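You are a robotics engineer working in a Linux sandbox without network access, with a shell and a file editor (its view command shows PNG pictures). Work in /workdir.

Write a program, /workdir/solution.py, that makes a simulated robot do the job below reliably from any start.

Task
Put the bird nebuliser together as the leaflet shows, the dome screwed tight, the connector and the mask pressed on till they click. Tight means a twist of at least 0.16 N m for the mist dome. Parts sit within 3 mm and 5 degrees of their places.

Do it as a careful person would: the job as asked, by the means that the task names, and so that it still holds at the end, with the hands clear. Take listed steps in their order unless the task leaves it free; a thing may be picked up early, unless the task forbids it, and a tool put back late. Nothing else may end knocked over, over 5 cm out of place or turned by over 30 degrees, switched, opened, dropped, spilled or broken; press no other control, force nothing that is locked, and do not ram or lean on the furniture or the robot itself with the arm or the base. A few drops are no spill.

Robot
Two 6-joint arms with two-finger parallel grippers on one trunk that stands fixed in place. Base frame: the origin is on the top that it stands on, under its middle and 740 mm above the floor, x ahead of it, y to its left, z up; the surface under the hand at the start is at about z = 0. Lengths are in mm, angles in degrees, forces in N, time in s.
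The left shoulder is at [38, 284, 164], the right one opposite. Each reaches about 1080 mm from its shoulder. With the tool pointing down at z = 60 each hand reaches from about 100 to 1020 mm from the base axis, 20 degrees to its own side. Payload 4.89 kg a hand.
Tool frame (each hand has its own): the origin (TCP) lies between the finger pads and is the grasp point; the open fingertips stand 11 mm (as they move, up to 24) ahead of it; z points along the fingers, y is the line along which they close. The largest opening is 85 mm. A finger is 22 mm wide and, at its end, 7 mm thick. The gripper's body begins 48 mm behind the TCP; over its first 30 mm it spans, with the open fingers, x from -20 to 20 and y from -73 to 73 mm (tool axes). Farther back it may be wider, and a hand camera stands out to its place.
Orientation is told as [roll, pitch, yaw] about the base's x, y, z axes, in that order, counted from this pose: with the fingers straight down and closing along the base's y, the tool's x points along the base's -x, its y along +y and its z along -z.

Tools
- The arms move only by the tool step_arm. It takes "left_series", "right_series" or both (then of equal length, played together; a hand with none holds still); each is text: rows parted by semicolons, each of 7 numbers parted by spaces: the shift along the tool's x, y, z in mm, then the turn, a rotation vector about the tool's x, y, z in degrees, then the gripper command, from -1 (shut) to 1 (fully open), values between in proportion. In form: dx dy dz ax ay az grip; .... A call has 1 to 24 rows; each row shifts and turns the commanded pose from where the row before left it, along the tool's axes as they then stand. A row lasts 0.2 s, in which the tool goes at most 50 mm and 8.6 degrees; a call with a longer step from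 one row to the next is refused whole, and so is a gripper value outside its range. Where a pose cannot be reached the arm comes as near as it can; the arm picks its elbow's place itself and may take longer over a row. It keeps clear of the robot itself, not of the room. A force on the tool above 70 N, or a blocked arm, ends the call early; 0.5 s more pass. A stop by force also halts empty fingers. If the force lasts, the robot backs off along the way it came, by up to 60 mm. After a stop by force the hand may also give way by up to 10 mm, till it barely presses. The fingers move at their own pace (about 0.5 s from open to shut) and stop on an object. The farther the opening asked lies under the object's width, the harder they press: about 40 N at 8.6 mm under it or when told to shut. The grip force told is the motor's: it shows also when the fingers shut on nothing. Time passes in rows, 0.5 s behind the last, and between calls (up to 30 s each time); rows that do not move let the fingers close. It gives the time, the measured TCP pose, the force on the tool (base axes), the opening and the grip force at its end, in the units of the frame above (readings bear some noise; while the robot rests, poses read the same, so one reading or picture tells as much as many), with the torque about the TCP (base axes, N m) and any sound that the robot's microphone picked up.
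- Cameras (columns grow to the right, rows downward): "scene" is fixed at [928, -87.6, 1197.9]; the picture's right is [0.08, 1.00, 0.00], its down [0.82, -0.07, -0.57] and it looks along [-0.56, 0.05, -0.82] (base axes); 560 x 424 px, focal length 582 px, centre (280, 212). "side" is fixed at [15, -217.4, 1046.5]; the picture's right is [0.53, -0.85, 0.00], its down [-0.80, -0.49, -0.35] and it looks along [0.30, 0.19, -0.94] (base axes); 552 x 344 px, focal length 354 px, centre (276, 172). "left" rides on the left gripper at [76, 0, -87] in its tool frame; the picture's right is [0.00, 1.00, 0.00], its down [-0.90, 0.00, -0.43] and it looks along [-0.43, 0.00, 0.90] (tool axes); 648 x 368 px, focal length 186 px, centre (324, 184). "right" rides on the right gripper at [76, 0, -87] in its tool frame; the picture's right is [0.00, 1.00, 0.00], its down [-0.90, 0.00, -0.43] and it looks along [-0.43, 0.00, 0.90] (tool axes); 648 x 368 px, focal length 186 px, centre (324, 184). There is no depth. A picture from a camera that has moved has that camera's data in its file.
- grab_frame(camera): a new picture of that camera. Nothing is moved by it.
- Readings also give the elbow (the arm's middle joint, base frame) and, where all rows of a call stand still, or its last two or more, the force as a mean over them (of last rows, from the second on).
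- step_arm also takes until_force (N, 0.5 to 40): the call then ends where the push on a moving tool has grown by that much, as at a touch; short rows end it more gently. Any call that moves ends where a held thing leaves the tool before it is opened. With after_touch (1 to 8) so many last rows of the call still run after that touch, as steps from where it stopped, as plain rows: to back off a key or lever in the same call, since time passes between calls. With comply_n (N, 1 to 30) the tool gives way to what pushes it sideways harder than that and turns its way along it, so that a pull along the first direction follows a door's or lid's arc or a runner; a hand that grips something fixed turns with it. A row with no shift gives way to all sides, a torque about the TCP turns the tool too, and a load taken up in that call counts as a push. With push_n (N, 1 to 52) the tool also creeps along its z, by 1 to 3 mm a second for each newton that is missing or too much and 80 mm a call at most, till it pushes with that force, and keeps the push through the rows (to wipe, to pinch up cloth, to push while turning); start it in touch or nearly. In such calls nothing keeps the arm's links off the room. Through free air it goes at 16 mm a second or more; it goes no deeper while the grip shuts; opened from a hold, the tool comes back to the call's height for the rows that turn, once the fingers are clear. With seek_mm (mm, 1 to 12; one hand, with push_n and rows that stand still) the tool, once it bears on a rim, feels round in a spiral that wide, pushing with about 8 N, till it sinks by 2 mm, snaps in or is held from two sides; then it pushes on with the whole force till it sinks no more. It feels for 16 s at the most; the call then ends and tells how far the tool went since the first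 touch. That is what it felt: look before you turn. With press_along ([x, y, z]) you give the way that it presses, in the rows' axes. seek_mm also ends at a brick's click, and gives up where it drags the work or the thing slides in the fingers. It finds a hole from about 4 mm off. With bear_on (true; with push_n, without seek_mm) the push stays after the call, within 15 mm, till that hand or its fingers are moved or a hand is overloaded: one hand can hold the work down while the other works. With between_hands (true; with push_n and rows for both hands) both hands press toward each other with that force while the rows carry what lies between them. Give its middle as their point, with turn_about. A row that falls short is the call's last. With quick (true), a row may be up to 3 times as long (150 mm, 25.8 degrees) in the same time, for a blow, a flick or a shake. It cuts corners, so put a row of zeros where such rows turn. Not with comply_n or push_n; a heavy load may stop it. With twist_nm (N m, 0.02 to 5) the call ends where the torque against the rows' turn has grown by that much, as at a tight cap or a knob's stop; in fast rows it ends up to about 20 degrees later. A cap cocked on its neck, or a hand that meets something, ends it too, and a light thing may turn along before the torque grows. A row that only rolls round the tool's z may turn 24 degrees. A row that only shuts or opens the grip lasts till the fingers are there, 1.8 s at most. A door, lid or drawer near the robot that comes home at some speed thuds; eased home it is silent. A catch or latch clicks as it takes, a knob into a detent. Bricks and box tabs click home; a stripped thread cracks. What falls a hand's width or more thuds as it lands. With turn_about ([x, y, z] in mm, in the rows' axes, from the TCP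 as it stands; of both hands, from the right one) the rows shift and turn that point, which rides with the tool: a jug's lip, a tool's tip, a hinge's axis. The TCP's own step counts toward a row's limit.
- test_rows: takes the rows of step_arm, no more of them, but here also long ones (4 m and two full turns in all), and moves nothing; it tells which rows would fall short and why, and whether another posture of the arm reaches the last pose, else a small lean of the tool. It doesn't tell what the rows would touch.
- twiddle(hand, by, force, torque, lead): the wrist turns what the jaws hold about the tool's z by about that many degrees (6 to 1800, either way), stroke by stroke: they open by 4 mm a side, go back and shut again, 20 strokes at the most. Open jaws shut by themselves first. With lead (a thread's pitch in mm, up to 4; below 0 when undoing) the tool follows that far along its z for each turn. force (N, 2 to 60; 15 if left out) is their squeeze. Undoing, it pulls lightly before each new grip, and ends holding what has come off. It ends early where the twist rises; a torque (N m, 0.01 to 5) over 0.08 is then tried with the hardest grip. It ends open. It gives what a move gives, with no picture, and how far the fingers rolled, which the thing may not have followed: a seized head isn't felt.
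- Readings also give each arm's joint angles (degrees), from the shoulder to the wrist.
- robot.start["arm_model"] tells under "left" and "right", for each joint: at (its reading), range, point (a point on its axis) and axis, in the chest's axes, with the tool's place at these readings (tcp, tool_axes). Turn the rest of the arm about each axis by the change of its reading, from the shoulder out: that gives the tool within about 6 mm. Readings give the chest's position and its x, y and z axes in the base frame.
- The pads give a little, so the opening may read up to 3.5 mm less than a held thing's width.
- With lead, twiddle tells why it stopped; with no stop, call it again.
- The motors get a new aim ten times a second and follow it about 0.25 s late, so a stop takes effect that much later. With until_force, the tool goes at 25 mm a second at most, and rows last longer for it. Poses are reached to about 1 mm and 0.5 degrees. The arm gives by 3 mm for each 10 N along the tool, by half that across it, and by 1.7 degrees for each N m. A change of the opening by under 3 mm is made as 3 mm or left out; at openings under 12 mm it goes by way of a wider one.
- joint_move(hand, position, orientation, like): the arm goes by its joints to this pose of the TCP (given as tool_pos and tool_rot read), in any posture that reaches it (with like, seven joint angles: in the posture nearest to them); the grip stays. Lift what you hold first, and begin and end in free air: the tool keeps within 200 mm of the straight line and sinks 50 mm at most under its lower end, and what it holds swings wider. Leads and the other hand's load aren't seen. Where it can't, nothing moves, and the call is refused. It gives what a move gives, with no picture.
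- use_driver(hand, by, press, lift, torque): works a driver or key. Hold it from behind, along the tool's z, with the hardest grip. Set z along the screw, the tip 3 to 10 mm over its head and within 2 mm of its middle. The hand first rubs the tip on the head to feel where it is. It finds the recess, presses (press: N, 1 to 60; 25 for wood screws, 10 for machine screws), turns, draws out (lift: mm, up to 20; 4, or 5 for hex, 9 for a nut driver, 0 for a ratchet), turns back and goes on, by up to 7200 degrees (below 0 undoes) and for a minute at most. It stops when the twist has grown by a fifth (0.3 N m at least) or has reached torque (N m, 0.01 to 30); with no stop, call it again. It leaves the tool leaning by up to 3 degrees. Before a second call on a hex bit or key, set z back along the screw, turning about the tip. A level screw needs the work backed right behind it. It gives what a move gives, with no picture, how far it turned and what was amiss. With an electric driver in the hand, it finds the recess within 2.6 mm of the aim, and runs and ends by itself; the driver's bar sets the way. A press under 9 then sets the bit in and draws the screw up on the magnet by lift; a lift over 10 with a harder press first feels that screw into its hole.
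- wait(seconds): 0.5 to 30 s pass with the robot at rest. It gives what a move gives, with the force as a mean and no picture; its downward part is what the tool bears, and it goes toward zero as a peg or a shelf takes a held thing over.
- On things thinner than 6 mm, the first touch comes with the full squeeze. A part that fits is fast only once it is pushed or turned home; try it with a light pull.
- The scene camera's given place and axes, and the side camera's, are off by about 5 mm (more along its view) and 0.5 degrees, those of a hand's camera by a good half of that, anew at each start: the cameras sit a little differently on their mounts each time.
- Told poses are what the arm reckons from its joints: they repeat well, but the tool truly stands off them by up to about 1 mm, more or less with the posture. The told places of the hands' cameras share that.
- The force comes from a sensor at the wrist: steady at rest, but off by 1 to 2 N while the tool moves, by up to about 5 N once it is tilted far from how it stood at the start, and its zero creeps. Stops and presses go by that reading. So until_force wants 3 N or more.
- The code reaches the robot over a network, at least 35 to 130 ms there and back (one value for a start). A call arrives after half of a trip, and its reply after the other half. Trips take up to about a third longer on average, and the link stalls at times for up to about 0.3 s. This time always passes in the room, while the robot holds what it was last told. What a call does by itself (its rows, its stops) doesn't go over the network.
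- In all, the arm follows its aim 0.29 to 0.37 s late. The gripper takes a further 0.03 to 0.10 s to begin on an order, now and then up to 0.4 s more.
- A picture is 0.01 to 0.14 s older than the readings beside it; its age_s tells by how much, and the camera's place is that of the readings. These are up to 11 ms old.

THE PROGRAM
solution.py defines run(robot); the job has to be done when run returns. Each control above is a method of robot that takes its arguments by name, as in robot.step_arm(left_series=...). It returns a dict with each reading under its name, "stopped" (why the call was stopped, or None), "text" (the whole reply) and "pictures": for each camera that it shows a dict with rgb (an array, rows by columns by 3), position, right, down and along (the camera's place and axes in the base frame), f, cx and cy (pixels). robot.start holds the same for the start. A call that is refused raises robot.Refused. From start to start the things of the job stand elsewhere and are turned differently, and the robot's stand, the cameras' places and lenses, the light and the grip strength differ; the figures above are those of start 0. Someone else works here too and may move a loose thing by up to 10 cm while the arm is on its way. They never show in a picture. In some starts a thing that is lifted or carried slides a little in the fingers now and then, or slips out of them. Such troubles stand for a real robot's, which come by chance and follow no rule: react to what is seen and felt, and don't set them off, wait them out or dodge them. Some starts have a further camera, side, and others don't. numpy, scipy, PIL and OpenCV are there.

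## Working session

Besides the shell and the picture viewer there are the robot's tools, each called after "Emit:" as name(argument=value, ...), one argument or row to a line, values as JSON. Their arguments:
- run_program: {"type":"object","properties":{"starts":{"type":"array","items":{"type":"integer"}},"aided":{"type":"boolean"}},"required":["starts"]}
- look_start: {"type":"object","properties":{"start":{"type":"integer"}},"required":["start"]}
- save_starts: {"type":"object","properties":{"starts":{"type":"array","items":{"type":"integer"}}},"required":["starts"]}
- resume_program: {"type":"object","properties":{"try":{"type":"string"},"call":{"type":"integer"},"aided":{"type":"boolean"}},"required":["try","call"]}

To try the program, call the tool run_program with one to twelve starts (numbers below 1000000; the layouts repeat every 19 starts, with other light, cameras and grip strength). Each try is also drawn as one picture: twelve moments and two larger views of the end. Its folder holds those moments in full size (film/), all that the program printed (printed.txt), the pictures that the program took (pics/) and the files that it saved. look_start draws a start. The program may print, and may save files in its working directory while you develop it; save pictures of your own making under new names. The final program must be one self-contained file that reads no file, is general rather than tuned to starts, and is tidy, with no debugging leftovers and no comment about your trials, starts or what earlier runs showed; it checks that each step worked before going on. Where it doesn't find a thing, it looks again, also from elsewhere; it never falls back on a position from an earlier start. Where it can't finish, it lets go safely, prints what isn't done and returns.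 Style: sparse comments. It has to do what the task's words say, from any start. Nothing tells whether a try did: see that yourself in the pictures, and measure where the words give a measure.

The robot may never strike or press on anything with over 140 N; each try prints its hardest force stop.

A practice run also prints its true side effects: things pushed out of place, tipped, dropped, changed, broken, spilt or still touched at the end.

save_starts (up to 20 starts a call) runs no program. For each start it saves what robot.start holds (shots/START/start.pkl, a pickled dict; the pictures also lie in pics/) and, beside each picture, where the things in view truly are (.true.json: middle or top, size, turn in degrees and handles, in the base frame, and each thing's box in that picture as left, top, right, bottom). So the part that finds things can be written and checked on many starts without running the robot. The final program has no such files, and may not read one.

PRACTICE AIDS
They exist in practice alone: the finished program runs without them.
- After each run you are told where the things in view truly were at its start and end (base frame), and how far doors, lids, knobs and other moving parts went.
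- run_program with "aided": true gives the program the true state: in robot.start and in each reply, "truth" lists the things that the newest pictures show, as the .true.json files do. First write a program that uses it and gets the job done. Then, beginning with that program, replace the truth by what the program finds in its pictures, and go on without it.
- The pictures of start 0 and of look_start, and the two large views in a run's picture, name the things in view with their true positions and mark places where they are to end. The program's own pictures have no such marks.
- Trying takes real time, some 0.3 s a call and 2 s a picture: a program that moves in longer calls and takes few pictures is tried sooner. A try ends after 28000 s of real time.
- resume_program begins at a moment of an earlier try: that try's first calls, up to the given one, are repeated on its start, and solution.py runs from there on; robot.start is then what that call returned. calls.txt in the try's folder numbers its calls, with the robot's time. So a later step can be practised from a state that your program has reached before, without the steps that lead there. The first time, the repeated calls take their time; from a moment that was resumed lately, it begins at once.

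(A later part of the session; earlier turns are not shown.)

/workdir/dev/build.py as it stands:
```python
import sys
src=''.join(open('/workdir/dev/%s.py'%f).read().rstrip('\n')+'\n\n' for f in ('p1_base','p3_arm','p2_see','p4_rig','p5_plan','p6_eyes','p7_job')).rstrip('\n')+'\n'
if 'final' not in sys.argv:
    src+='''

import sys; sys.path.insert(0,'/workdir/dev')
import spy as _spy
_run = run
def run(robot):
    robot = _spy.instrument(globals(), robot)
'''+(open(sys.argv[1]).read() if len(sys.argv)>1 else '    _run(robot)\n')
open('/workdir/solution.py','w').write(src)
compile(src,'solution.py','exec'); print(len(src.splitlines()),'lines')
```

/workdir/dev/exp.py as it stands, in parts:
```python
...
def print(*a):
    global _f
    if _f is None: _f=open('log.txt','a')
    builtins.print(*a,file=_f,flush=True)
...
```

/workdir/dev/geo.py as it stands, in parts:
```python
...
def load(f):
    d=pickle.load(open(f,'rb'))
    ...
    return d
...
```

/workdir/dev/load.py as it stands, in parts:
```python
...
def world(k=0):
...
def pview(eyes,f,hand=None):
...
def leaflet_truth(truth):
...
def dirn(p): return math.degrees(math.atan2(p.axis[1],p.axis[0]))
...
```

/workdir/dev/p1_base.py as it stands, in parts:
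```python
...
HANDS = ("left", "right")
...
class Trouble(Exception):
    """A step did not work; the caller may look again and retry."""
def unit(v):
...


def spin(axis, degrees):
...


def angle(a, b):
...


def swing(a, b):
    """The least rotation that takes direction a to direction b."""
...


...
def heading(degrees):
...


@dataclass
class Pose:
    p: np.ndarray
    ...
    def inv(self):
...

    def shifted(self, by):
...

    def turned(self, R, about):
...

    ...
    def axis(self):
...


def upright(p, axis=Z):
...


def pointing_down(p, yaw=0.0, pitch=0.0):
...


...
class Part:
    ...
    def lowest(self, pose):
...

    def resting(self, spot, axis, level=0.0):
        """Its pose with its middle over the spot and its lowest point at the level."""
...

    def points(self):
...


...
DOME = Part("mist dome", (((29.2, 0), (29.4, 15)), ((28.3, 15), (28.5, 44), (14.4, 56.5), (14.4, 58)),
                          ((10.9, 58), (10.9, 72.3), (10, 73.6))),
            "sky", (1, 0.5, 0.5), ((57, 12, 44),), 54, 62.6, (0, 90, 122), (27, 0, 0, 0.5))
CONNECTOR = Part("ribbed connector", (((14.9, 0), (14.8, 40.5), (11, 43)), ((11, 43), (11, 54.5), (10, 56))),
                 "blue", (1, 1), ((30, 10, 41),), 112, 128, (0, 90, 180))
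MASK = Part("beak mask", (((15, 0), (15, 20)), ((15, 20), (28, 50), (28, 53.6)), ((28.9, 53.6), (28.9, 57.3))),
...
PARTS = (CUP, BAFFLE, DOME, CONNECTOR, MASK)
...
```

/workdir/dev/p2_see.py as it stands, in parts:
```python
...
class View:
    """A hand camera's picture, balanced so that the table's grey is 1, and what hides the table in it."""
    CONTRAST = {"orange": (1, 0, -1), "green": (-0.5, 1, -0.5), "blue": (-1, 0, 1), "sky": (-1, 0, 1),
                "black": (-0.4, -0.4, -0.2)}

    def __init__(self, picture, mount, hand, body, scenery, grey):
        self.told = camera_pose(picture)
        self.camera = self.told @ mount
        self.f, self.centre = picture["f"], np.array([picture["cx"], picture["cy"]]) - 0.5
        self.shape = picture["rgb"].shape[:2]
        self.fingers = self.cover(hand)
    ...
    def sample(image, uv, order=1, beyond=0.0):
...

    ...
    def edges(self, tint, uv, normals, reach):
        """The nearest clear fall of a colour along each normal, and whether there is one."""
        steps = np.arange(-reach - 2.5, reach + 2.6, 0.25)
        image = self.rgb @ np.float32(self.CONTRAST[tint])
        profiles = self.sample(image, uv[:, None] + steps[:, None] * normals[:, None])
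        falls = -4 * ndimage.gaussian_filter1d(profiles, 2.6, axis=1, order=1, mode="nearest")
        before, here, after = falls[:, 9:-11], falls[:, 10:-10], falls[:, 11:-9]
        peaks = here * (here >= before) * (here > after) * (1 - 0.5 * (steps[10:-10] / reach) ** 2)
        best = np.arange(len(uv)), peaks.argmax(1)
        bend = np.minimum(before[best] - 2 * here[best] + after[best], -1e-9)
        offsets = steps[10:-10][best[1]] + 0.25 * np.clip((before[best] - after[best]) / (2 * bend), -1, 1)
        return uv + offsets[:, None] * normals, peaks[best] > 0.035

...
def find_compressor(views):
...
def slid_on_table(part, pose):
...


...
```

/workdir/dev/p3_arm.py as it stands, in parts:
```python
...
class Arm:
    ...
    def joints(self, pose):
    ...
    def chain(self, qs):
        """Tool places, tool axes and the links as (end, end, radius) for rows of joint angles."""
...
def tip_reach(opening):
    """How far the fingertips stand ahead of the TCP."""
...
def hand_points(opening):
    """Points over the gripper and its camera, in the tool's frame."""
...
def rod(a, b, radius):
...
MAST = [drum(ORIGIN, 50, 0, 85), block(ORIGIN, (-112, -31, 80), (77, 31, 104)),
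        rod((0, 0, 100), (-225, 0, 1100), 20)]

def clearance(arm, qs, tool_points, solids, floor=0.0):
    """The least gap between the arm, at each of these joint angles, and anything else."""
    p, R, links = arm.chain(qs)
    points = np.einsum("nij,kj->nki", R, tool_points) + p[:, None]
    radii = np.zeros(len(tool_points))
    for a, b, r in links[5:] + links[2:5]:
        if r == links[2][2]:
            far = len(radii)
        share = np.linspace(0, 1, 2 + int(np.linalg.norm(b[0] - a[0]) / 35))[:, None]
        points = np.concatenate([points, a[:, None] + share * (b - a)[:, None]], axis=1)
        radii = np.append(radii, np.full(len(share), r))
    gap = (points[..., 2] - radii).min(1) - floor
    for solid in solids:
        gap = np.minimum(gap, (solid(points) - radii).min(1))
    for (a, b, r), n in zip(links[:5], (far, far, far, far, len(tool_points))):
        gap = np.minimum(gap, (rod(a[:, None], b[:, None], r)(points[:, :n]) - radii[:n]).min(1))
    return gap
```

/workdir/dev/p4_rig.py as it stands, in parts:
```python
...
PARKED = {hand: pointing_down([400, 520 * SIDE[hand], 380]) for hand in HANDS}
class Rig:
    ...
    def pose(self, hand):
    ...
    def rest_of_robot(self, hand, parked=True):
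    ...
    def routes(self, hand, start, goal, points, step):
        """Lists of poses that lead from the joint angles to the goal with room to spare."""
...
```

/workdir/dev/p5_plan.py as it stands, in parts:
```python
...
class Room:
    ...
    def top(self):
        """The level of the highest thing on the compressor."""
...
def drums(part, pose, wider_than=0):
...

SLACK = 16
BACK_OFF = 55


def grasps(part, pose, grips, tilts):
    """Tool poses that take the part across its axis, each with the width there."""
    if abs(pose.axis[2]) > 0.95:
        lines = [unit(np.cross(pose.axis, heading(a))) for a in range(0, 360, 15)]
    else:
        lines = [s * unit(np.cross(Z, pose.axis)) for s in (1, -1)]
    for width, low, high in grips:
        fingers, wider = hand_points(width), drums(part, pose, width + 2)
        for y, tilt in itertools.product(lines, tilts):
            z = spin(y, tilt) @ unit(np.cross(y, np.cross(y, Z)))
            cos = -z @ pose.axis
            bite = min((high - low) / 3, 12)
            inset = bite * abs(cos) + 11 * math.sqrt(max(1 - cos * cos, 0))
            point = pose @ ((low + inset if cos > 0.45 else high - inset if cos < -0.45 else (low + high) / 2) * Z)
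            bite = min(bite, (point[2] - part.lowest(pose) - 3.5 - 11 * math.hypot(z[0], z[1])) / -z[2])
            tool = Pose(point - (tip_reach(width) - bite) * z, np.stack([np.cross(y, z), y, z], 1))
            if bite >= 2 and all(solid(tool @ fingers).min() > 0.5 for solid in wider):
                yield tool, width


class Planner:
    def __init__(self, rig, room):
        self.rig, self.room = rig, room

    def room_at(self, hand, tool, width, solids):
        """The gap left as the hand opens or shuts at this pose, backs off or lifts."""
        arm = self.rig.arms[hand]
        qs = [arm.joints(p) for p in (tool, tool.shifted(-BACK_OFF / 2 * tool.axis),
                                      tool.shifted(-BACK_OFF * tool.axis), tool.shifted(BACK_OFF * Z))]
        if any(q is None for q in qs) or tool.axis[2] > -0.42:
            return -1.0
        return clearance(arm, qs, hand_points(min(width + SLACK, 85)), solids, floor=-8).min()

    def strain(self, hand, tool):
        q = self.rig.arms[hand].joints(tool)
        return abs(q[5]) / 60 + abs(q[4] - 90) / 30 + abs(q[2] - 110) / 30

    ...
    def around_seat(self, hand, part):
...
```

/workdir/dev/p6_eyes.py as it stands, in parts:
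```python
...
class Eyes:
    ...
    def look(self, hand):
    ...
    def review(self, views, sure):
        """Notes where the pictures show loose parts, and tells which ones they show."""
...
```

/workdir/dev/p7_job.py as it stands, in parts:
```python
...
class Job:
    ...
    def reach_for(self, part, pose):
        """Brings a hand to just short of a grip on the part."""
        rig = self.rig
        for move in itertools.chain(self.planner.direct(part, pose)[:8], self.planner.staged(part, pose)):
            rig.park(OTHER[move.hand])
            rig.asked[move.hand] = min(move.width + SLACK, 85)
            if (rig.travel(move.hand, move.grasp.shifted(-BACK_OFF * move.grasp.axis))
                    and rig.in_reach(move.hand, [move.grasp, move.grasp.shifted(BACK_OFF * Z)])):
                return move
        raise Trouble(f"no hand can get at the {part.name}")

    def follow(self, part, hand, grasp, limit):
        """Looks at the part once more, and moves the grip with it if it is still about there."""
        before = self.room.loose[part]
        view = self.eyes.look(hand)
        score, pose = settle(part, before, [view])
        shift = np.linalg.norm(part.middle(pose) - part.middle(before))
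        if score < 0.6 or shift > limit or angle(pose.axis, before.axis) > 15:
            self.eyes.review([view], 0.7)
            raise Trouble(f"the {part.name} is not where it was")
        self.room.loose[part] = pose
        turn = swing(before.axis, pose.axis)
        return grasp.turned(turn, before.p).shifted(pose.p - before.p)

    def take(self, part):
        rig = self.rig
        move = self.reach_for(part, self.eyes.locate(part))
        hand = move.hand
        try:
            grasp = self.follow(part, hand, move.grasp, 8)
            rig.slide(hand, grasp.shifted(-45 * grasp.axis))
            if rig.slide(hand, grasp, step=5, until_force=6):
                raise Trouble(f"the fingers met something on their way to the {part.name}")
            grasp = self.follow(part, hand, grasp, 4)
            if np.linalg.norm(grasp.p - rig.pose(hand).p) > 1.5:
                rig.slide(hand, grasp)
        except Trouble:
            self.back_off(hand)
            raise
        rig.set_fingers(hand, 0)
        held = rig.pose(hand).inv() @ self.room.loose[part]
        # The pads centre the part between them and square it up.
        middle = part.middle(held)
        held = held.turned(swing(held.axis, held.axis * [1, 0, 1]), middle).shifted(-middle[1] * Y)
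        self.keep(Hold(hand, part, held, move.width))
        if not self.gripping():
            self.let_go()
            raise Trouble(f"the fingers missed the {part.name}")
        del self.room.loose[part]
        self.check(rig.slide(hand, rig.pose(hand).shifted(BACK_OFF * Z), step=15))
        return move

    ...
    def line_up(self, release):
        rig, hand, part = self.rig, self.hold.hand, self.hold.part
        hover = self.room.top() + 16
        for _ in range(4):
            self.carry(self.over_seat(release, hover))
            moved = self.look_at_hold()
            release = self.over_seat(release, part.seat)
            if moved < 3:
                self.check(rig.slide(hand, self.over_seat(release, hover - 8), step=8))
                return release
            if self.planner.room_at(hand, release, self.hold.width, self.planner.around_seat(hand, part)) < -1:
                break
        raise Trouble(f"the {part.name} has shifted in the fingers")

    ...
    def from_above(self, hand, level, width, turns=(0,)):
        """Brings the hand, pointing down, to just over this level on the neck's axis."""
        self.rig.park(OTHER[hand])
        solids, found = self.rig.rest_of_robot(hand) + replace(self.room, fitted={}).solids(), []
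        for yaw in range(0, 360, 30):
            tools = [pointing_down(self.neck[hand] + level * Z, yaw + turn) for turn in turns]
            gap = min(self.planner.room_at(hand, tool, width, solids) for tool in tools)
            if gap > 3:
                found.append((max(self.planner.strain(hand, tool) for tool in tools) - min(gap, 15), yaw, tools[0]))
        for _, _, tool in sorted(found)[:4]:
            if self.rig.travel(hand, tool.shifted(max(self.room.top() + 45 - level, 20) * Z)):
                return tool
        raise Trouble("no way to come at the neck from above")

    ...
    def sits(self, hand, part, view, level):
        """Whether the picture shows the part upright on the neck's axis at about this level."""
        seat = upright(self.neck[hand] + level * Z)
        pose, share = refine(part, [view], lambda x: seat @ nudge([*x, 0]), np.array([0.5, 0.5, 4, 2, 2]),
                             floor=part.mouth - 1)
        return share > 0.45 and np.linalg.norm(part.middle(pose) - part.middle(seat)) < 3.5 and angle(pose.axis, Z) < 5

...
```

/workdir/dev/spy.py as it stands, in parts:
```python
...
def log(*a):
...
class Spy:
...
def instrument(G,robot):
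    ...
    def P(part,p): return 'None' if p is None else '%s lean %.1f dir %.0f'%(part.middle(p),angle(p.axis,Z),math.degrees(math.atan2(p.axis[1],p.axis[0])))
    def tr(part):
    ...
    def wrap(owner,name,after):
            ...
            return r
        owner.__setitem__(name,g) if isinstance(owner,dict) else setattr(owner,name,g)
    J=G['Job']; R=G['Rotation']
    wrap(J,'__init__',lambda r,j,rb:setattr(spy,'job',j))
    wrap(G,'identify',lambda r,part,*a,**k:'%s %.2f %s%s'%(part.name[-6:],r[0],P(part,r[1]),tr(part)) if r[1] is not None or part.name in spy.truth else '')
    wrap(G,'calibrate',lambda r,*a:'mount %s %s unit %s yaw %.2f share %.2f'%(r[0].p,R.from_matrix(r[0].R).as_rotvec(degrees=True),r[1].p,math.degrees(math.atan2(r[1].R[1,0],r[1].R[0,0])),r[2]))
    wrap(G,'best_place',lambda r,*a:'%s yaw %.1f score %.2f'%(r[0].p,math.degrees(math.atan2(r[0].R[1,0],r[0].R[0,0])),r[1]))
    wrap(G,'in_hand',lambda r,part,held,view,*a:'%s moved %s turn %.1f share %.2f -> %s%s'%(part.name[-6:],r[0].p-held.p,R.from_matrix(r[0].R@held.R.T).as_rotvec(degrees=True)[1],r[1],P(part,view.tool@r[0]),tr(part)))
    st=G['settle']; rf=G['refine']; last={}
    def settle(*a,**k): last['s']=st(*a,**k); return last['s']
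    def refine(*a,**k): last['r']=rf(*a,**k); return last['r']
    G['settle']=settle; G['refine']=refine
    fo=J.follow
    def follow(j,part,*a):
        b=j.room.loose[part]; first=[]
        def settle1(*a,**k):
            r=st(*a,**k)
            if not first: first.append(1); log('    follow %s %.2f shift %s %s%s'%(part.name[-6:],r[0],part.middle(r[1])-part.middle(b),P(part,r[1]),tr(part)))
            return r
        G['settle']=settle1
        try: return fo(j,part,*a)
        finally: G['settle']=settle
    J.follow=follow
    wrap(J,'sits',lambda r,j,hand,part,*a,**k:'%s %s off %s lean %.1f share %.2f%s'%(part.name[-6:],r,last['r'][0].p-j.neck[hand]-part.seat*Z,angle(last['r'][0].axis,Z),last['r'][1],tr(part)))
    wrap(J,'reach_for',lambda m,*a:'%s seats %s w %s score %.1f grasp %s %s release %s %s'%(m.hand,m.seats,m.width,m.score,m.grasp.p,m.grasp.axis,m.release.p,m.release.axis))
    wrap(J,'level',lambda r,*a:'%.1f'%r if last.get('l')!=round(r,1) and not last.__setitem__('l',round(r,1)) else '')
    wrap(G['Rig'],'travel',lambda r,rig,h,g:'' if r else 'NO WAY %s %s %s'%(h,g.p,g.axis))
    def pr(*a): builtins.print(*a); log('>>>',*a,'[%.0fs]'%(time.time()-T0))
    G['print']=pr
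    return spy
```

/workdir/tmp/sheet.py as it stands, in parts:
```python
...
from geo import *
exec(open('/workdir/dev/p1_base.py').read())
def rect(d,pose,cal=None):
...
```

```bash
cd /workdir/dev; python3 - <<'E'
s=open('p2_see.py').read()
s=s.replace('''"blue": (-1, 0, 1), "sky": (-1, 0, 1),''','''"blue": (-1, 0, 1), "sky": (-2, 0, 2),''')
s=s.replace('''        profiles = self.sample(image, uv[:, None] + steps[:, None] * normals[:, None])
''','''        spots, along = uv[:, None] + steps[:, None] * normals[:, None], normals[:, None, ::-1] * [1, -1]
        profiles = np.mean([self.sample(image, spots + aside * along) for aside in (-1.2, 0, 1.2)], axis=0)
''')
open('p2_see.py','w').write(s)

s=open('p3_arm.py').read()
old=s[s.index("def clearance("):]
new='''def clearance(arm, qs, tool_points, solids, floor=0.0):
    """The least gap between the arm, at each of these joint angles, and anything else; exact up to 30 mm."""
    p, R, links = arm.chain(qs)
    hand = tool_points @ R.transpose(0, 2, 1) + p[:, None]
    middle = (tool_points.min(0) + tool_points.max(0)) / 2
    middles, size = p + R @ middle, np.linalg.norm(tool_points - middle, axis=1).max()
    balls, radii, counts = [], [], [0]
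    for a, b, r in links[5:] + links[2:5]:
        shares = np.linspace(0, 1, 2 + int(np.linalg.norm(b[0] - a[0]) / 35))[:, None]
        balls.append(a[:, None] + shares * (b - a)[:, None])
        radii += [r] * len(shares)
        counts.append(len(radii))
    balls, radii, wrist = np.concatenate(balls, axis=1), np.array(radii), slice(counts[3])
    gap = np.minimum(hand[..., 2].min(1), (balls[..., 2] - radii).min(1)) - floor
    for solid in solids:
        gap = np.minimum(gap, (solid(balls) - radii).min(1))
        near = solid(middles) < size + 30
        if near.any():
            gap[near] = np.minimum(gap[near], solid(hand[near]).min(1))
    for i, (a, b, r) in enumerate(links[:5]):
        if i < 4:
            gap = np.minimum(gap, (rod(a[:, None], b[:, None], r)(balls[:, wrist]) - radii[wrist]).min(1))
        near = rod(a, b, r)(middles) < size + 30
        if near.any():
            gap[near] = np.minimum(gap[near], rod(a[near, None], b[near, None], r)(hand[near]).min(1))
    return gap
'''
s=s.replace(old,new)
open('p3_arm.py','w').write(s)

s=open('p1_base.py').read()
s=s.replace('''((57, 12, 44),), 54''','''((57, 12, 44), (22, 60, 73)), 54''').replace('''((30, 10, 41),), 112''','''((30, 10, 41), (22, 44, 56)), 112''')
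open('p1_base.py','w').write(s)

s=open('p5_plan.py').read()
old=s[s.index("@dataclass\nclass Move:"):]
new='''SLACK = 16
BACK_OFF = 55


@dataclass
class Move:
    """A way to take a part and to put it down again, on its seat or in the open."""
    grasp: Pose
    width: float
    slack: float = SLACK
    score: float = 0.0
    hand: str = None
    release: Pose = None
    seats: bool = False


def grip_at(part, pose, point, y, tilt, width, slack, bite):
    """The move that shuts the fingers along y on this point, reaching past it as far as what lies below allows."""
    z = spin(y, tilt) @ unit(np.cross(y, np.cross(y, Z)))
    x = np.cross(y, z)
    corner = 11 * abs(x[2]) + ((width + slack) / 2 + 7) * abs(y[2])
    bite = min(bite, (point[2] - part.lowest(pose) - 3.5 - corner) / -z[2])
    tool = Pose(point - (tip_reach(width) - bite) * z, np.stack([x, y, z], 1))
    # The hand's camera should see the part from the side, to tell how it sits in the fingers.
    sight = angle(tool @ [76, 0, -87] - part.middle(pose), pose.axis)
    score = -angle(z, -Z) ** 2 / 450 - max(abs(sight - 90) - 56, 0) / 2
    return Move(tool, width, slack, score) if bite >= 2 else None


def grasps(part, pose, grips, tilts, cramped=False):
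    """Moves that take the part across its axis; in a cramped place also askew, off-centre or by its ends."""
    standing, slack = abs(pose.axis[2]) > 0.95, SLACK / 2 if cramped else SLACK
    if standing:
        lines = [unit(np.cross(pose.axis, heading(a))) for a in range(0, 360, 15)]
    else:
        rolls = (0, -12, 12, -25, 25) if cramped else (0,)
        lines = [s * spin(pose.axis, roll) @ unit(np.cross(Z, pose.axis)) for s in (1, -1) for roll in rolls]
    for width, low, high in grips:
        fingers, wider, bite = hand_points(width), drums(part, pose, width + 2), min((high - low) / 3, 12)
        for y, tilt in itertools.product(lines, tilts):
            cos = -spin(y, tilt) @ unit(np.cross(y, np.cross(y, Z))) @ pose.axis
            inset = bite * abs(cos) + 11 * math.sqrt(max(1 - cos * cos, 0))
            levels = [low + inset if cos > 0.45 else high - inset if cos < -0.45 else (low + high) / 2]
            for level in levels + [max(low - 2, 0), min(high + 2, part.length)] * (cramped and not standing):
                move = grip_at(part, pose, pose @ (level * Z), y, tilt, width, slack, bite)
                if move and all(solid(move.grasp @ fingers).min() > 0.5 for solid in wider):
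                    yield replace(move, score=move.score - abs(level - levels[0]) / 8 - 8 * abs(y[2]))
    if cramped and abs(pose.axis[2]) < 0.1 and part.radius < 20:
        for s, tilt in itertools.product((1, -1), tilts):
            move = grip_at(part, pose, part.middle(pose), s * pose.axis, tilt, part.length, slack, 12)
            yield from [move] if move else []


class Planner:
    def __init__(self, rig, room):
        self.rig, self.room = rig, room

    def gaps(self, hand, tools, opening, solids):
        """For each pose, the gap left as the hand opens or shuts there, backs off or lifts."""
        arm, gaps, stations = self.rig.arms[hand], np.full(len(tools), -99.0), {}
        for i, tool in enumerate(tools):
            qs = [arm.joints(tool.shifted(BACK_OFF * way)) for way in (0, -tool.axis / 2, -tool.axis, Z)]
            if tool.axis[2] < -0.42 and all(q is not None for q in qs):
                stations[i] = qs
        if stations:
            found = clearance(arm, np.concatenate(list(stations.values())), hand_points(min(opening, 85)), solids, -8)
            gaps[list(stations)] = found.reshape(-1, 4).min(1)
        return gaps

    def strain(self, hand, tool):
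        q = self.rig.arms[hand].joints(tool)
        return abs(q[5]) / 60 + abs(q[4] - 90) / 30 + abs(q[2] - 110) / 30

    def roomiest(self, hand, tools, width, solids):
        """The best of these poses to let go at, as (score, pose)."""
        return max([(min(gap, 30) / 3 - self.strain(hand, tool), tool)
                    for gap, tool in zip(self.gaps(hand, tools, width + SLACK, solids), tools) if gap > 1],
                   key=lambda option: option[0], default=(0.0, None))

    def seating(self, hand, part, held, width):
        tools = [Pose(self.room.unit.p + part.seat * Z, spin(Z, a)) @ held.inv() for a in range(0, 360, 15)]
        solids = [lambda p, solid=solid: solid(p) + 6 for solid in self.room.solids(part)]
        return self.roomiest(hand, tools, width, self.rig.rest_of_robot(hand) + solids)

    def landing(self, hand, part, held, width, spot, awkward=lambda pose: False):
        """The best pose to set the held part down at the spot, as upright as the grip allows."""
        solids = self.rig.rest_of_robot(hand) + self.room.solids(part)
        level = math.degrees(math.atan2(held.axis[0], -held.axis[2]))
        leans = (0, 10, 25)[:2 + (part.length < 2 * part.radius)] + part.rests[1:]
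        for lean in leans if abs(held.axis[1]) < 0.5 else (90,):
            tools = []
            pitches = {level + lean, level - lean} if abs(held.axis[1]) < 0.5 else (0,)
            for yaw, pitch in itertools.product(range(0, 360, 30), pitches):
                tool = pointing_down(0 * Z, yaw, pitch)
                goal = part.resting(spot, (tool @ held).axis)
                if tool.axis[2] < -0.42 and not (lean > 45 and awkward(goal)):
                    tool = tool.shifted(goal.p - (tool @ held).p)
                    tools.append(tool.shifted(max(2 - (tool @ hand_points(width))[:, 2].min(), 0) * Z))
            score, tool = self.roomiest(hand, tools, width, solids)
            if tool:
                return score - lean / 8, tool
        return 0.0, None

    def clear(self, part, moves):
        """Those of the moves that a hand has room for."""
        found = []
        for hand, opening in itertools.product(HANDS, {move.width + move.slack for move in moves}):
            some = [move for move in moves if move.width + move.slack == opening]
            solids = self.rig.rest_of_robot(hand) + self.room.solids(part)
            nearby = np.linalg.norm(self.rig.pose(hand).p - some[0].grasp.p) < 250
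            for move, gap in zip(some, self.gaps(hand, [move.grasp for move in some], opening, solids)):
                if gap > move.slack / 5:
                    score = move.score + min(gap, 14) + 2 * nearby - self.strain(hand, move.grasp)
                    found.append(replace(move, hand=hand, score=score))
        return found

    def completed(self, moves, pose, find_release):
        """The best of the moves for which there is a place to let go, the best first."""
        releases, complete = {}, []
        for move in sorted(moves, key=lambda move: -move.score):
            held = move.grasp.inv() @ pose
            key = move.hand, move.width, *np.round(50 * held.axis), *np.round(held.p / 2)
            if key not in releases and len(complete) < 40:
                releases[key] = find_release(move.hand, held, move.width)
            score, release = releases.get(key, (0.0, None))
            if release:
                tilt = angle(release.axis, -Z)
                complete.append(replace(move, release=release, score=move.score + score - tilt ** 2 / 450 - 2 * (tilt > 3)))
        return sorted(complete, key=lambda move: -move.score)[:6]

    def direct(self, part, pose):
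        """Moves that take the part straight to its seat."""
        tilts = (0, -12, 12, -25, 25) if abs(pose.axis[2]) > 0.95 else range(-60, 61, 5)
        moves = [replace(move, seats=True) for move in grasps(part, pose, part.grips[:1], tilts)
                 if angle(move.grasp.axis, -pose.axis) <= 61]
        return self.completed(self.clear(part, moves), pose,
                              lambda hand, held, width: self.seating(hand, part, held, width))

    def free_spots(self, part, near):
        grid = np.array([(x, y, 30.0) for x in range(140, 480, 20) for y in range(-400, 401, 20)])
        bases = [rod(b * [1, 1, 0], b, 150) for b in (arm.base * arm.flip for arm in self.rig.arms.values())]
        free = np.min([solid(grid) for solid in self.room.solids(part) + MAST + bases], axis=0)
        score = np.minimum(free, 120) - 0.1 * np.linalg.norm(grid - near, axis=1)
        spots = []
        for i in np.argsort(-score):
            if free[i] > part.length / 2 + 20 and all(np.linalg.norm(grid[i] - s) > 90 for s in spots):
                spots.append(grid[i])
        return spots[:4]

    def staged(self, part, pose, cramped):
        """Moves that set the part down in the open, and more nearly upright where they can."""
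        def awkward(goal):
            key = tuple(np.round(np.append(goal.p, 20 * goal.axis)))
            if key not in known:
                known[key] = not self.clear(part, [move for move in grasps(part, goal, part.grips[:1], (-45, 45))
                                                   if angle(move.grasp.axis, -goal.axis) < angle(goal.axis, Z) - 40])
            return known[key]

        tilts = (0, -20, 20, -45, 45) if abs(pose.axis[2]) > 0.95 or cramped else range(-55, 56, 10)
        moves, known = self.clear(part, list(grasps(part, pose, part.grips, tilts, cramped))), {}
        for spot in self.free_spots(part, pose.p):
            yield from self.completed(moves, pose,
                                      lambda hand, held, width: self.landing(hand, part, held, width, spot, awkward))

    def moves(self, part, pose):
        yield from self.direct(part, pose)
        for cramped in (False, True):
            yield from self.staged(part, pose, cramped)
'''
s=s.replace(old,new)
open('p5_plan.py','w').write(s)
E
cat > /workdir/dev/mc.py <<'E'
exec(open('/workdir/dev/load.py').read())
import json
def layout(k):
    room,rig,eyes=world(k)
    T={}
    for f in glob.glob('/workdir/shots/%d/pics/*.true.json'%k):
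        j=json.load(open(f)); j=j if isinstance(j,list) else j.get('things') or j.get('truth')
        for t in j:
            if t['name']!='leaflet' or t['centre'][0]<700: T[t['name']]=t
    return room,rig,T
if __name__=='__main__':
    room,rig,T=layout(4); print(T)
E
python3 /workdir/dev/mc.py; ls /workdir/shots /workdir/runs/017_start4; grep -n "unit\|neck" /workdir/dev/exp.py | head
```

```text
{'medicine cup': {'name': 'medicine cup', 'centre': [310.0, 183.0, 16.0], 'size': [38.0, 38.0, 32.0], 'yaw': -20.0, 'tilt': 0, 'foot_top_z': [0.0, 32.0], 'box': [325, 0, 347, 16]}, 'mist baffle': {'name': 'mist baffle', 'centre': [392.0, -67.0, 13.0], 'size': [38.0, 38.0, 25.0], 'yaw': -26.0, 'tilt': 0, 'foot_top_z': [0.0, 25.0], 'box': [195, 45, 216, 69]}, 'mist dome': {'name': 'mist dome', 'centre': [352.0, -227.0, 29.0], 'size': [57.0, 57.0, 74.0], 'yaw': 54.0, 'tilt': 90, 'foot_top_z': [0.0, 57.0], 'box': [54, 0, 129, 49]}, 'ribbed connector': {'name': 'ribbed connector', 'centre': [235.0, -1.0, 15.0], 'size': [30.0, 30.0, 56.0], 'yaw': 52.0, 'tilt': 90, 'foot_top_z': [0.0, 30.0]}, 'beak mask': {'name': 'beak mask', 'centre': [180.0, -109.0, 30.0], 'size': [58.0, 58.0, 59.0], 'yaw': 59.0, 'tilt': 0, 'foot_top_z': [0.0, 59.0]}, 'leaflet': {'name': 'leaflet', 'centre': [608.0, -49.0, 133.0], 'size': [420.0, 193.0, 265.0], 'yaw': -70.0, 'tilt': 0, 'foot_top_z': [0.0, 265.0], 'box': [60, 88, 332, 300]}}
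/workdir/runs/017_start4:
calls.txt
film
film.png
log.txt
pics
printed.txt
scene.pkl
scene.png
solution.py
sv_left.pkl
sv_left.png
sv_right.pkl
sv_right.png
sw_left.pkl
sw_left.png
sw_right.pkl
sw_right.png
up_left.pkl
up_left.png
up_right.pkl
up_right.png

/workdir/shots:
0
1
10
11
12
13
14
15
16
17
18
2
3
4
5
6
7
8
9
30:def troom(truth,neck):
31:    room=Room(); room.unit=upright([neck[0],neck[1],0]); T={t['name']:t for t in truth}
35:            if T[p.name]['foot_top_z'][0]>30: room.fitted[p]=upright([neck[0],neck[1],p.seat])
```

```bash
cat > /workdir/dev/mc.py <<'E'
exec(open('/workdir/dev/load.py').read())
def layouts():
    f='/workdir/dev/layouts.pkl'
    if not os.path.exists(f):
        L={}
        for k in range(19):
            room,rig,eyes=world(k); d=glob.glob('/workdir/runs/01[78]_start%d'%k)[0]
            vs=[pview(eyes,'%s/%s_%s.pkl'%(d,a,h),h) for a in ('sv','sw') for h in HANDS]
            u=find_compressor(vs); T={}
            for v in vs+[pview(eyes,'%s/up_%s.pkl'%(d,h),h) for h in HANDS]: T.update({t['name']:t for t in v.raw['truth'] if t['name']!='leaflet' or t['centre'][0]<700})
            lf=leaflet_truth(list(T.values()))
            L[k]=dict(unit=np.array([round((u.p[0]-28)/50)*50+28,round((u.p[1]-10)/50)*50+10,0.]),leaflet=(lf.p,lf.R),parts={n:(t['centre'],t['yaw'],t['tilt']) for n,t in T.items()}); print(k,u.p,L[k]['unit'],yaw(u))
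        pickle.dump(L,open(f,'wb'))
    return pickle.load(open(f,'rb'))
def setup(k,L):
    room,rig,eyes=world(k); l=L[k]; room.unit=upright(l['unit']); room.leaflet=Pose(*l['leaflet'])
    for p in PARTS:
        c,y,t=l['parts'][p.name]; room.loose[p]=p.resting(c,heading(y) if t>45 else Z)
    rig.pose=lambda h:PARKED[h]
    return room,rig,Planner(rig,room)
def simulate(room,rig,pl,part):
    out=[]
    for stage in range(4):
        pose=room.loose[part]; t=time.time()
        for n,m in enumerate(pl.moves(part,pose)):
            arm=rig.arms[m.hand]
            if next(rig.routes(m.hand,arm.joints(PARKED[m.hand]),m.grasp.shifted(-BACK_OFF*m.grasp.axis),hand_points(min(m.width+m.slack,85)),45),None): break
        else: return out+['NO GRIP']
        held=m.grasp.inv()@pose; del room.loose[part]
        goal=m.release.shifted((room.top()+16-part.seat)*Z if m.seats else 35*Z)
        way=next(rig.routes(m.hand,arm.joints(m.grasp.shifted(BACK_OFF*Z)),goal,np.concatenate([hand_points(m.width),held@part.points()]),30),None)
        sight=angle(m.grasp@[76,0,-87]-part.middle(pose),pose.axis)
        out.append('%s%s%s w%.0f s%.0f t%.0f/%.0f v%.0f %.1fs%s'%(m.hand[0],'D' if m.seats else 'S','*'*n,m.width,m.slack,angle(m.grasp.axis,-Z),angle(m.release.axis,-Z),sight,time.time()-t,'' if way else ' NOWAY'))
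        if m.seats: return out
        p=m.release@held; l=min(part.rests,key=lambda r:abs(r-lean(p)))
        room.loose[part]=part.resting(part.middle(p),spin(np.cross(Z,p.axis)+1e-6*X,l)@Z)
    return out+['LOOP']
def scatter(room,rig,part,rng,far=100,leans=None,gap=8):
    p0=room.loose[part]; solids=room.solids(part)+MAST+[rod(b*[1,1,0],b,80) for b in (a.base*a.flip for a in rig.arms.values())]
    while True:
        c=part.middle(p0)+heading(rng.uniform(0,360))*rng.uniform(.3,1)*far
        pose=part.resting(c,spin(heading(rng.uniform(0,360)),rng.choice(leans) if leans else lean(p0))@Z)
        if min(s(pose@part.points()).min() for s in solids)>gap: room.loose[part]=pose; return min(s(pose@part.points()).min() for s in solids)
if __name__=='__main__':
    L=layouts(); mode=sys.argv[1]; rng=np.random.default_rng(int(sys.argv[2]) if len(sys.argv)>2 else 0)
    for k in range(19):
        room,rig,pl=setup(k,L)
        for part in PARTS:
            g=None
            if mode=='move': g=scatter(room,rig,part,rng)
            if mode=='drop':
                room.loose[part]=upright(room.unit.p+rng.normal(0,40,3)); g=scatter(room,rig,part,rng,160,part.rests,1)
            p=room.loose[part]
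            if mode!='base' or part in (DOME,CONNECTOR) or 1: r=simulate(room,rig,pl,part)
            print(k,part.name[-4:],part.middle(p).round(),'lean %.0f dir %.0f'%(lean(p),dirn(p)),'gap %.0f'%g if g else '',' | '.join(r),flush=True)
            room.loose.pop(part,None); room.fitted[part]=upright(room.unit.p+part.seat*Z)
E
cd /workdir; time python3 dev/mc.py base > tmp/mc_base.txt; head -19 tmp/mc_base.txt; tail -95 tmp/mc_base.txt | grep -vE 'D w[0-9]* s16 t0/0'
```

```text
0 [326.74 -38.74   0.  ] [328. -40.   0.] 1.8375000000000021
1 [328.    61.67   0.  ] [328.  60.   0.] 1.8375000000000021
2 [328. -40.   0.] [328. -40.   0.] 1.7763568394002505e-15
3 [280.   60.2   0. ] [278.  60.   0.] 1.8375000000000021
4 [326.53  10.94   0.  ] [328.  10.   0.] 1.7763568394002505e-15
5 [330.94  61.67   0.  ] [328.  60.   0.] 1.7763568394002505e-15
6 [230.53   9.47  -0.  ] [228.  10.   0.] -1.8374999999999986
7 [277.27 -37.06   0.  ] [278. -40.   0.] 1.7763568394002505e-15
8 [329.47  60.2    0.  ] [328.  60.   0.] 1.7763568394002505e-15
9 [275.8  12.2   0. ] [278.  10.   0.] 1.7763568394002505e-15
10 [326.53   9.47   0.  ] [328.  10.   0.] 1.7763568394002505e-15
11 [229.27  56.     0.  ] [228.  60.   0.] 1.7763568394002505e-15
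12 [330.73 109.67   0.  ] [328. 110.   0.] 1.7763568394002505e-15
13 [230.53 -40.     0.  ] [228. -40.   0.] 1.8375000000000021
14 [328.    58.73   0.  ] [328.  60.   0.] 1.7763568394002505e-15
15 [326.53  57.26   0.  ] [328.  60.   0.] 1.7763568394002505e-15
16 [229.27  10.94   0.  ] [228.  10.   0.] 1.7763568394002505e-15
17 [229.27  12.2    0.  ] [228.  10.   0.] 1.8375000000000021
18 [322.33 -38.53   0.  ] [328. -40.   0.] 1.7763568394002505e-15
0 dome [127. -14.  29.] lean 90 dir 129  lS w57 s16 t5/5 v60 0.5s | rD w57 s16 t45/45 v88 0.6s
0 ctor [307. 281.  15.] lean 90 dir 25  lD w30 s16 t50/40 v77 0.5s
1 dome [384. -37.  29.] lean 90 dir 74  rD w57 s16 t30/60 v103 0.2s
1 ctor [194. 265.  15.] lean 90 dir -16  lD w30 s16 t50/40 v77 0.3s
2 dome [ 289. -146.   29.] lean 90 dir -132  rS w57 s16 t5/5 v50 0.4s | rD w57 s16 t45/45 v88 0.5s
2 ctor [408. 338.  15.] lean 90 dir -108  lD w30 s16 t45/45 v82 0.5s
3 ctor [261. 308.  15.] lean 90 dir -6  lD w30 s16 t50/40 v77 0.3s
3 mask [ 147. -263.   29.] lean 0 dir 0  rD w58 s16 t12/12 v42 0.3s
4 dome [ 352. -227.   29.] lean 90 dir 54  rD w57 s16 t50/40 v83 0.8s
4 ctor [235.  -1.  15.] lean 90 dir 52  rS w30 s8 t12/0 v133 0.9s | rD w30 s16 t45/45 v82 0.4s
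5 dome [ 426. -227.   29.] lean 90 dir -179  rD w57 s16 t40/50 v93 0.4s
5 ctor [298. 266.  15.] lean 90 dir -132  lD w30 s16 t45/45 v82 0.3s
6  cup [187. 284.  16.] lean 0 dir 0  lD w38 s16 t12/12 v45 0.3s
6 dome [ 337. -311.   29.] lean 90 dir 178  rS w57 s16 t5/5 v60 0.4s | rD w57 s16 t45/45 v88 0.6s
6 ctor [114. 133.  15.] lean 90 dir -38  lD w30 s16 t30/60 v98 0.2s
7 dome [ 380. -147.   29.] lean 90 dir -167  lD w57 s16 t30/60 v103 0.2s
7 ctor [219. 128.  15.] lean 90 dir 58  rD w30 s16 t40/50 v87 0.6s
9 dome [  79. -130.   29.] lean 90 dir -123  lS w57 s16 t5/5 v136 0.4s | rD w57 s16 t50/40 v83 0.5s
9 ctor [132. 218.  15.] lean 90 dir 5  lD w30 s16 t50/40 v77 0.4s
10 dome [ 322. -186.   29.] lean 90 dir -163  rS w57 s16 t5/5 v60 0.5s | lD w57 s16 t35/55 v98 0.8s
10 ctor [197. 105.  15.] lean 90 dir -50  lD w30 s16 t30/60 v98 0.1s
10 mask [ 205. -312.   29.] lean 0 dir 0  rD w58 s16 t12/12 v42 0.3s
11 dome [83. 96. 29.] lean 90 dir 111  rS w57 s16 t5/5 v127 0.4s | rD w57 s16 t50/40 v83 0.5s
11 ctor [204. 298.  15.] lean 90 dir -179  lS w30 s16 t25/25 v80 0.3s | lD w30 s16 t45/45 v82 0.3s
12 dome [229.   9.  29.] lean 90 dir -27  lS w57 s16 t5/5 v136 0.6s | lD w57 s16 t50/40 v83 0.6s
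12 ctor [179. 357.  15.] lean 90 dir -164  lS w30 s16 t45/45 v100 0.2s | lD w30 s16 t45/45 v82 0.3s
13 ffle [  98. -278.   12.] lean 0 dir 0  rD w18 s16 t25/25 v57 0.3s
13 dome [  86. -150.   29.] lean 90 dir -99  rS w57 s16 t5/5 v60 0.6s | rD w57 s16 t40/50 v93 0.6s
13 ctor [ 82. 101.  15.] lean 90 dir 0  rD w30 s16 t45/45 v82 0.6s
14 dome [419. -78.  29.] lean 90 dir 157  rD w57 s16 t35/55 v98 0.3s
14 ctor [151. 270.  15.] lean 90 dir 36  lS w30 s16 t45/45 v100 0.2s | lD w30 s16 t45/45 v82 0.4s
15 dome [415. -67.  29.] lean 90 dir -85  lD w57 s16 t45/45 v88 0.9s
15 ctor [261. 245.  15.] lean 90 dir 101  lS w30 s16 t5/5 v123 0.3s | lD w30 s16 t50/40 v77 0.5s
16 dome [ 264. -190.   29.] lean 90 dir 107  rD w57 s16 t50/40 v83 0.7s
16 ctor [253. 389.  15.] lean 90 dir 14  lD w30 s16 t50/40 v77 0.3s
17 ffle [85. 48. 12.] lean 0 dir 0  lD w18 s16 t12/12 v45 0.5s
17 dome [ 166. -158.   29.] lean 90 dir 26  rD w57 s16 t50/40 v83 0.4s
17 ctor [169. 232.  15.] lean 90 dir 63  lS w30 s16 t15/15 v69 0.3s | lD w30 s16 t45/45 v82 0.2s
18 dome [167. -50.  29.] lean 90 dir -155  rD w57 s16 t30/60 v103 0.1s
18 ctor [421. 269.  15.] lean 90 dir -81  lD w30 s16 t50/40 v77 0.6s
real	1m1.746s
user	1m1.575s
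sys	0m0.323s
```

```bash
cd /workdir; export OMP_NUM_THREADS=1 OPENBLAS_NUM_THREADS=1; (for s in 1 2; do python3 dev/mc.py move $s; done > tmp/mc_move.txt 2>&1 &  for s in 1 2; do python3 dev/mc.py drop $s; done > tmp/mc_drop.txt 2>&1; wait); for f in move drop; do echo == $f; wc -l tmp/mc_$f.txt; grep -E 'NO GRIP|LOOP|NOWAY|Error|\*|\|.*\|.*\|' tmp/mc_$f.txt; done
```

```text
== move
190 tmp/mc_move.txt
6 ctor [157. 154.  15.] lean 90 dir -175 gap 28 lD* w30 s16 t50/40 v77 1.2s
11 dome [93. 30. 29.] lean 90 dir 130 gap 20 NO GRIP
9 dome [  69. -175.   29.] lean 90 dir -63 gap 101 rS w57 s16 t5/5 v60 0.3s | lS****** w57 s16 t5/5 v50 5.9s | rD w57 s16 t45/45 v88 0.5s
14 ctor [109. 287.  15.] lean 90 dir -128 gap 36 lD* w30 s16 t45/45 v82 1.0s
== drop
190 tmp/mc_drop.txt
0 ffle [ 354. -134.   12.] lean 180 dir 90 gap 9 NO GRIP
0 ctor [ 217. -217.   28.] lean 180 dir 90 gap 120 rS w30 s16 t0/0 v142 0.4s | rS w30 s16 t0/0 v142 0.4s | rS w30 s16 t0/0 v142 0.4s | rS w30 s16 t0/0 v142 0.4s | LOOP
1  cup [219. -11.  16.] lean 180 dir 90 gap 17 lS w38 s16 t45/45 v99 0.6s | lS****** w38 s16 t5/60 v46 5.6s | rD w38 s16 t0/0 v34 0.3s
1 ffle [417. 131.  14.] lean 126 dir -88 gap 12 NO GRIP
1 ctor [364. -13.  28.] lean 180 dir 90 gap 5 rS w30 s16 t0/0 v142 0.9s | rS w30 s16 t0/0 v142 0.4s | rS w30 s16 t0/0 v142 0.5s | rS w30 s16 t0/0 v142 0.4s | LOOP
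2 ffle [270. 128.  12.] lean 180 dir 90 gap 44 NO GRIP
3  cup [196.  48.  16.] lean 180 dir 90 gap 4 NO GRIP
3 ffle [359. -93.  12.] lean 180 dir 90 gap 42 NO GRIP
5 ffle [205.  77.  12.] lean 180 dir 90 gap 45 NO GRIP
5 ctor [418. 175.  28.] lean 180 dir 90 gap 18 lS w30 s16 t0/0 v142 0.6s | lS w30 s16 t0/0 v142 0.4s | lS w30 s16 t0/0 v142 0.4s | lS w30 s16 t0/0 v142 0.4s | LOOP
7 ffle [390. -73.  12.] lean 180 dir 90 gap 23 NO GRIP
10  cup [450. -15.  16.] lean 180 dir 90 gap 20 NO GRIP
10 ctor [ 469. -104.   28.] lean 180 dir 90 gap 15 rS w30 s16 t0/0 v142 0.6s | rS w30 s16 t0/0 v142 0.4s | rS w30 s16 t0/0 v142 0.4s | rS w30 s16 t0/0 v142 0.4s | LOOP
11 ffle [339. -67.  14.] lean 126 dir 166 gap 25 NO GRIP
12 ffle [199. 190.  12.] lean 180 dir 90 gap 51 NO GRIP
13 ffle [ 290. -131.   14.] lean 126 dir -118 gap 19 NO GRIP
13 ctor [117. -93.  28.] lean 180 dir 90 gap 37 lS w30 s16 t0/0 v142 0.8s | rS w30 s16 t0/0 v142 0.4s | rS w30 s16 t0/0 v142 0.4s | rS w30 s16 t0/0 v142 0.4s | LOOP
14 ffle [450.  50.  12.] lean 180 dir 90 gap 45 NO GRIP
14 ctor [413.  45.  28.] lean 180 dir 90 gap 12 rS w30 s16 t0/0 v142 0.8s | rS w30 s16 t0/0 v142 0.5s | rS w30 s16 t0/0 v142 0.4s | rS w30 s16 t0/0 v142 0.4s | LOOP
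16 ffle [315.   2.  14.] lean 126 dir -8 gap 10 NO GRIP
17 ffle [325.  40.  12.] lean 180 dir 90 gap 20 NO GRIP
17 mask [ 83. -22.  22.] lean 76 dir -96 gap 16 NO GRIP
18 ffle [237. -80.  14.] lean 126 dir -4 gap 15 NO GRIP
0  cup [432.   2.  16.] lean 180 dir 90 gap 27 NO GRIP
0 ffle [296. 109.  12.] lean 180 dir 90 gap 14 NO GRIP
1 dome [238.  60.  28.] lean 122 dir -72 gap 2 NO GRIP
2 ctor [ 257. -165.   28.] lean 180 dir 90 gap 58 rS w30 s16 t0/0 v142 0.6s | rS w30 s16 t0/0 v142 0.5s | rS w30 s16 t0/0 v142 0.5s | rS w30 s16 t0/0 v142 0.4s | LOOP
3  cup [158.  57.  16.] lean 180 dir 90 gap 42 lS****** w38 s8 t45/45 v99 6.1s | rD w38 s16 t45/45 v76 0.5s
4  cup [189. -39.  16.] lean 180 dir 90 gap 12 NO GRIP
4 ctor [269. -94.  28.] lean 180 dir 90 gap 36 lS w30 s16 t0/0 v142 0.8s | lS w30 s16 t0/0 v142 0.5s | lS w30 s16 t0/0 v142 0.5s | lS w30 s16 t0/0 v142 0.5s | LOOP
5 ffle [407. -21.  12.] lean 180 dir 90 gap 16 NO GRIP
5 ctor [399. -36.  28.] lean 180 dir 90 gap 31 lS w30 s16 t0/0 v142 0.7s | lS w30 s16 t0/0 v142 0.5s | lS w30 s16 t0/0 v142 0.5s | lS w30 s16 t0/0 v142 0.5s | LOOP
6 ffle [313. -31.  14.] lean 126 dir 147 gap 11 NO GRIP
6 ctor [141.  51.  15.] lean 90 dir -82 gap 12 NO GRIP
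9 ffle [159. -73.  12.] lean 180 dir 90 gap 37 NO GRIP
9 dome [174.  42.  28.] lean 122 dir 21 gap 10 rS w57 s16 t5/27 v82 0.4s | lS****** w57 s16 t5/5 v50 6.0s | rD w57 s16 t45/45 v88 0.6s
10 ffle [374. -74.  12.] lean 180 dir 90 gap 12 NO GRIP
10 ctor [246. -77.  28.] lean 180 dir 90 gap 28 lS w30 s16 t0/0 v142 0.8s | lS w30 s16 t0/0 v142 0.5s | lS w30 s16 t0/0 v142 0.5s | lS w30 s16 t0/0 v142 0.5s | LOOP
11  cup [200. 204.  16.] lean 180 dir 90 gap 6 NO GRIP
11 ctor [132.  58.  28.] lean 180 dir 90 gap 23 lS w30 s16 t0/0 v142 0.8s | lS w30 s16 t0/0 v142 0.5s | lS w30 s16 t0/0 v142 0.5s | lS w30 s16 t0/0 v142 0.5s | LOOP
12 ffle [436. -28.  12.] lean 180 dir 90 gap 5 NO GRIP
12 ctor [390.  14.  28.] lean 180 dir 90 gap 18 lS w30 s16 t0/0 v142 0.8s | lS w30 s16 t0/0 v142 0.5s | lS w30 s16 t0/0 v142 0.5s | lS w30 s16 t0/0 v142 0.5s | LOOP
13 ctor [382.  47.  28.] lean 180 dir 90 gap 10 rS w30 s16 t0/0 v142 0.7s | rS w30 s16 t0/0 v142 0.5s | rS w30 s16 t0/0 v142 0.5s | rS w30 s16 t0/0 v142 0.5s | LOOP
14  cup [297. 205.  19.] lean 90 dir 83 gap 9 lD* w38 s16 t50/40 v71 1.3s
15 ffle [461. 175.  12.] lean 180 dir 90 gap 56 NO GRIP
16 ffle [ 40. -80.  14.] lean 126 dir -150 gap 20 NO GRIP
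17  cup [ 50. -67.  16.] lean 180 dir 90 gap 15 NO GRIP
17 ffle [148.   7.  12.] lean 180 dir 90 gap 2 NO GRIP
17 ctor [288. 179.  28.] lean 180 dir 90 gap 51 lS w30 s16 t0/0 v142 0.5s | lS w30 s16 t0/0 v142 0.4s | lS w30 s16 t0/0 v142 0.4s | lS w30 s16 t0/0 v142 0.4s | LOOP
18 ffle [ 319. -170.   12.] lean 180 dir 90 gap 37 NO GRIP
```

```bash
cd /workdir/dev; python3 - <<'E'
s=open('p7_job.py').read()
s=s.replace("for move in itertools.chain(self.planner.direct(part, pose)[:8], self.planner.staged(part, pose)):","for move in self.planner.moves(part, pose):")
s=s.replace("rig.asked[move.hand] = min(move.width + SLACK, 85)","rig.asked[move.hand] = min(move.width + move.slack, 85)")
old=s[s.index("    def follow("):s.index("    def take(")]
new='''    def follow(self, part, hand, grasp):
        """Looks at the part once more, and moves the grip with it if it is still about there."""
        before = self.room.loose[part]
        view = self.eyes.look(hand)
        pose, share = refine(part, [view], slid_on_table(part, before), (1, 1, 1.5), (4, 2, 2))
        if share < 0.45:
            del self.room.loose[part]
            self.eyes.review([view], 0.7)
            raise Trouble(f"the {part.name} is not where it was")
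        self.room.loose[part] = pose
        return grasp.turned(swing(before.axis, pose.axis), before.p).shifted(pose.p - before.p)

'''
s=s.replace(old,new)
s=s.replace("self.follow(part, hand, move.grasp, 8)","self.follow(part, hand, move.grasp)").replace("self.follow(part, hand, grasp, 4)","self.follow(part, hand, grasp)")
s=s.replace("""        held = held.turned(swing(held.axis, held.axis * [1, 0, 1]), middle).shifted(-middle[1] * Y)
""","""        square = held.axis * ([1, 0, 1] if abs(held.axis[1]) < 0.5 else Y)
        held = held.turned(swing(held.axis, square), middle).shifted(-middle[1] * Y)
""")
s=s.replace("""            if self.planner.room_at(hand, release, self.hold.width, self.planner.around_seat(hand, part)) < -1:
                break
""","""            release = self.planner.seating(hand, part, self.hold.pose, self.hold.width)[1]
            if not release:
                break
""")
s=s.replace("gap = min(self.planner.room_at(hand, tool, width, solids) for tool in tools)","gap = self.planner.gaps(hand, tools, width + SLACK, solids).min()")
s=s.replace("""np.array([0.5, 0.5, 4, 2, 2]),
                             floor""","""(0.7, 0.7, 4, 2, 2), floor""")
open('p7_job.py','w').write(s)
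s=open('spy.py').read()
old=s[s.index("    st=G['settle']"):s.index("    wrap(J,'sits'")]
new='''    rf=G['refine']; last={}
    def refine(*a,**k): last['r']=rf(*a,**k); last.setdefault('first',last['r']); return last['r']
    G['refine']=refine
    fo=J.follow
    def follow(j,part,*a):
        b=j.room.loose[part]; last.pop('first',None)
        try: return fo(j,part,*a)
        finally: r=last['first']; log('    follow %s %.2f shift %s %s%s'%(part.name[-6:],r[1],part.middle(r[0])-part.middle(b),P(part,r[0]),tr(part)))
    J.follow=follow
'''
s=s.replace(old,new)
open('spy.py','w').write(s)
E
python3 build.py
```

```text
1471 lines
```

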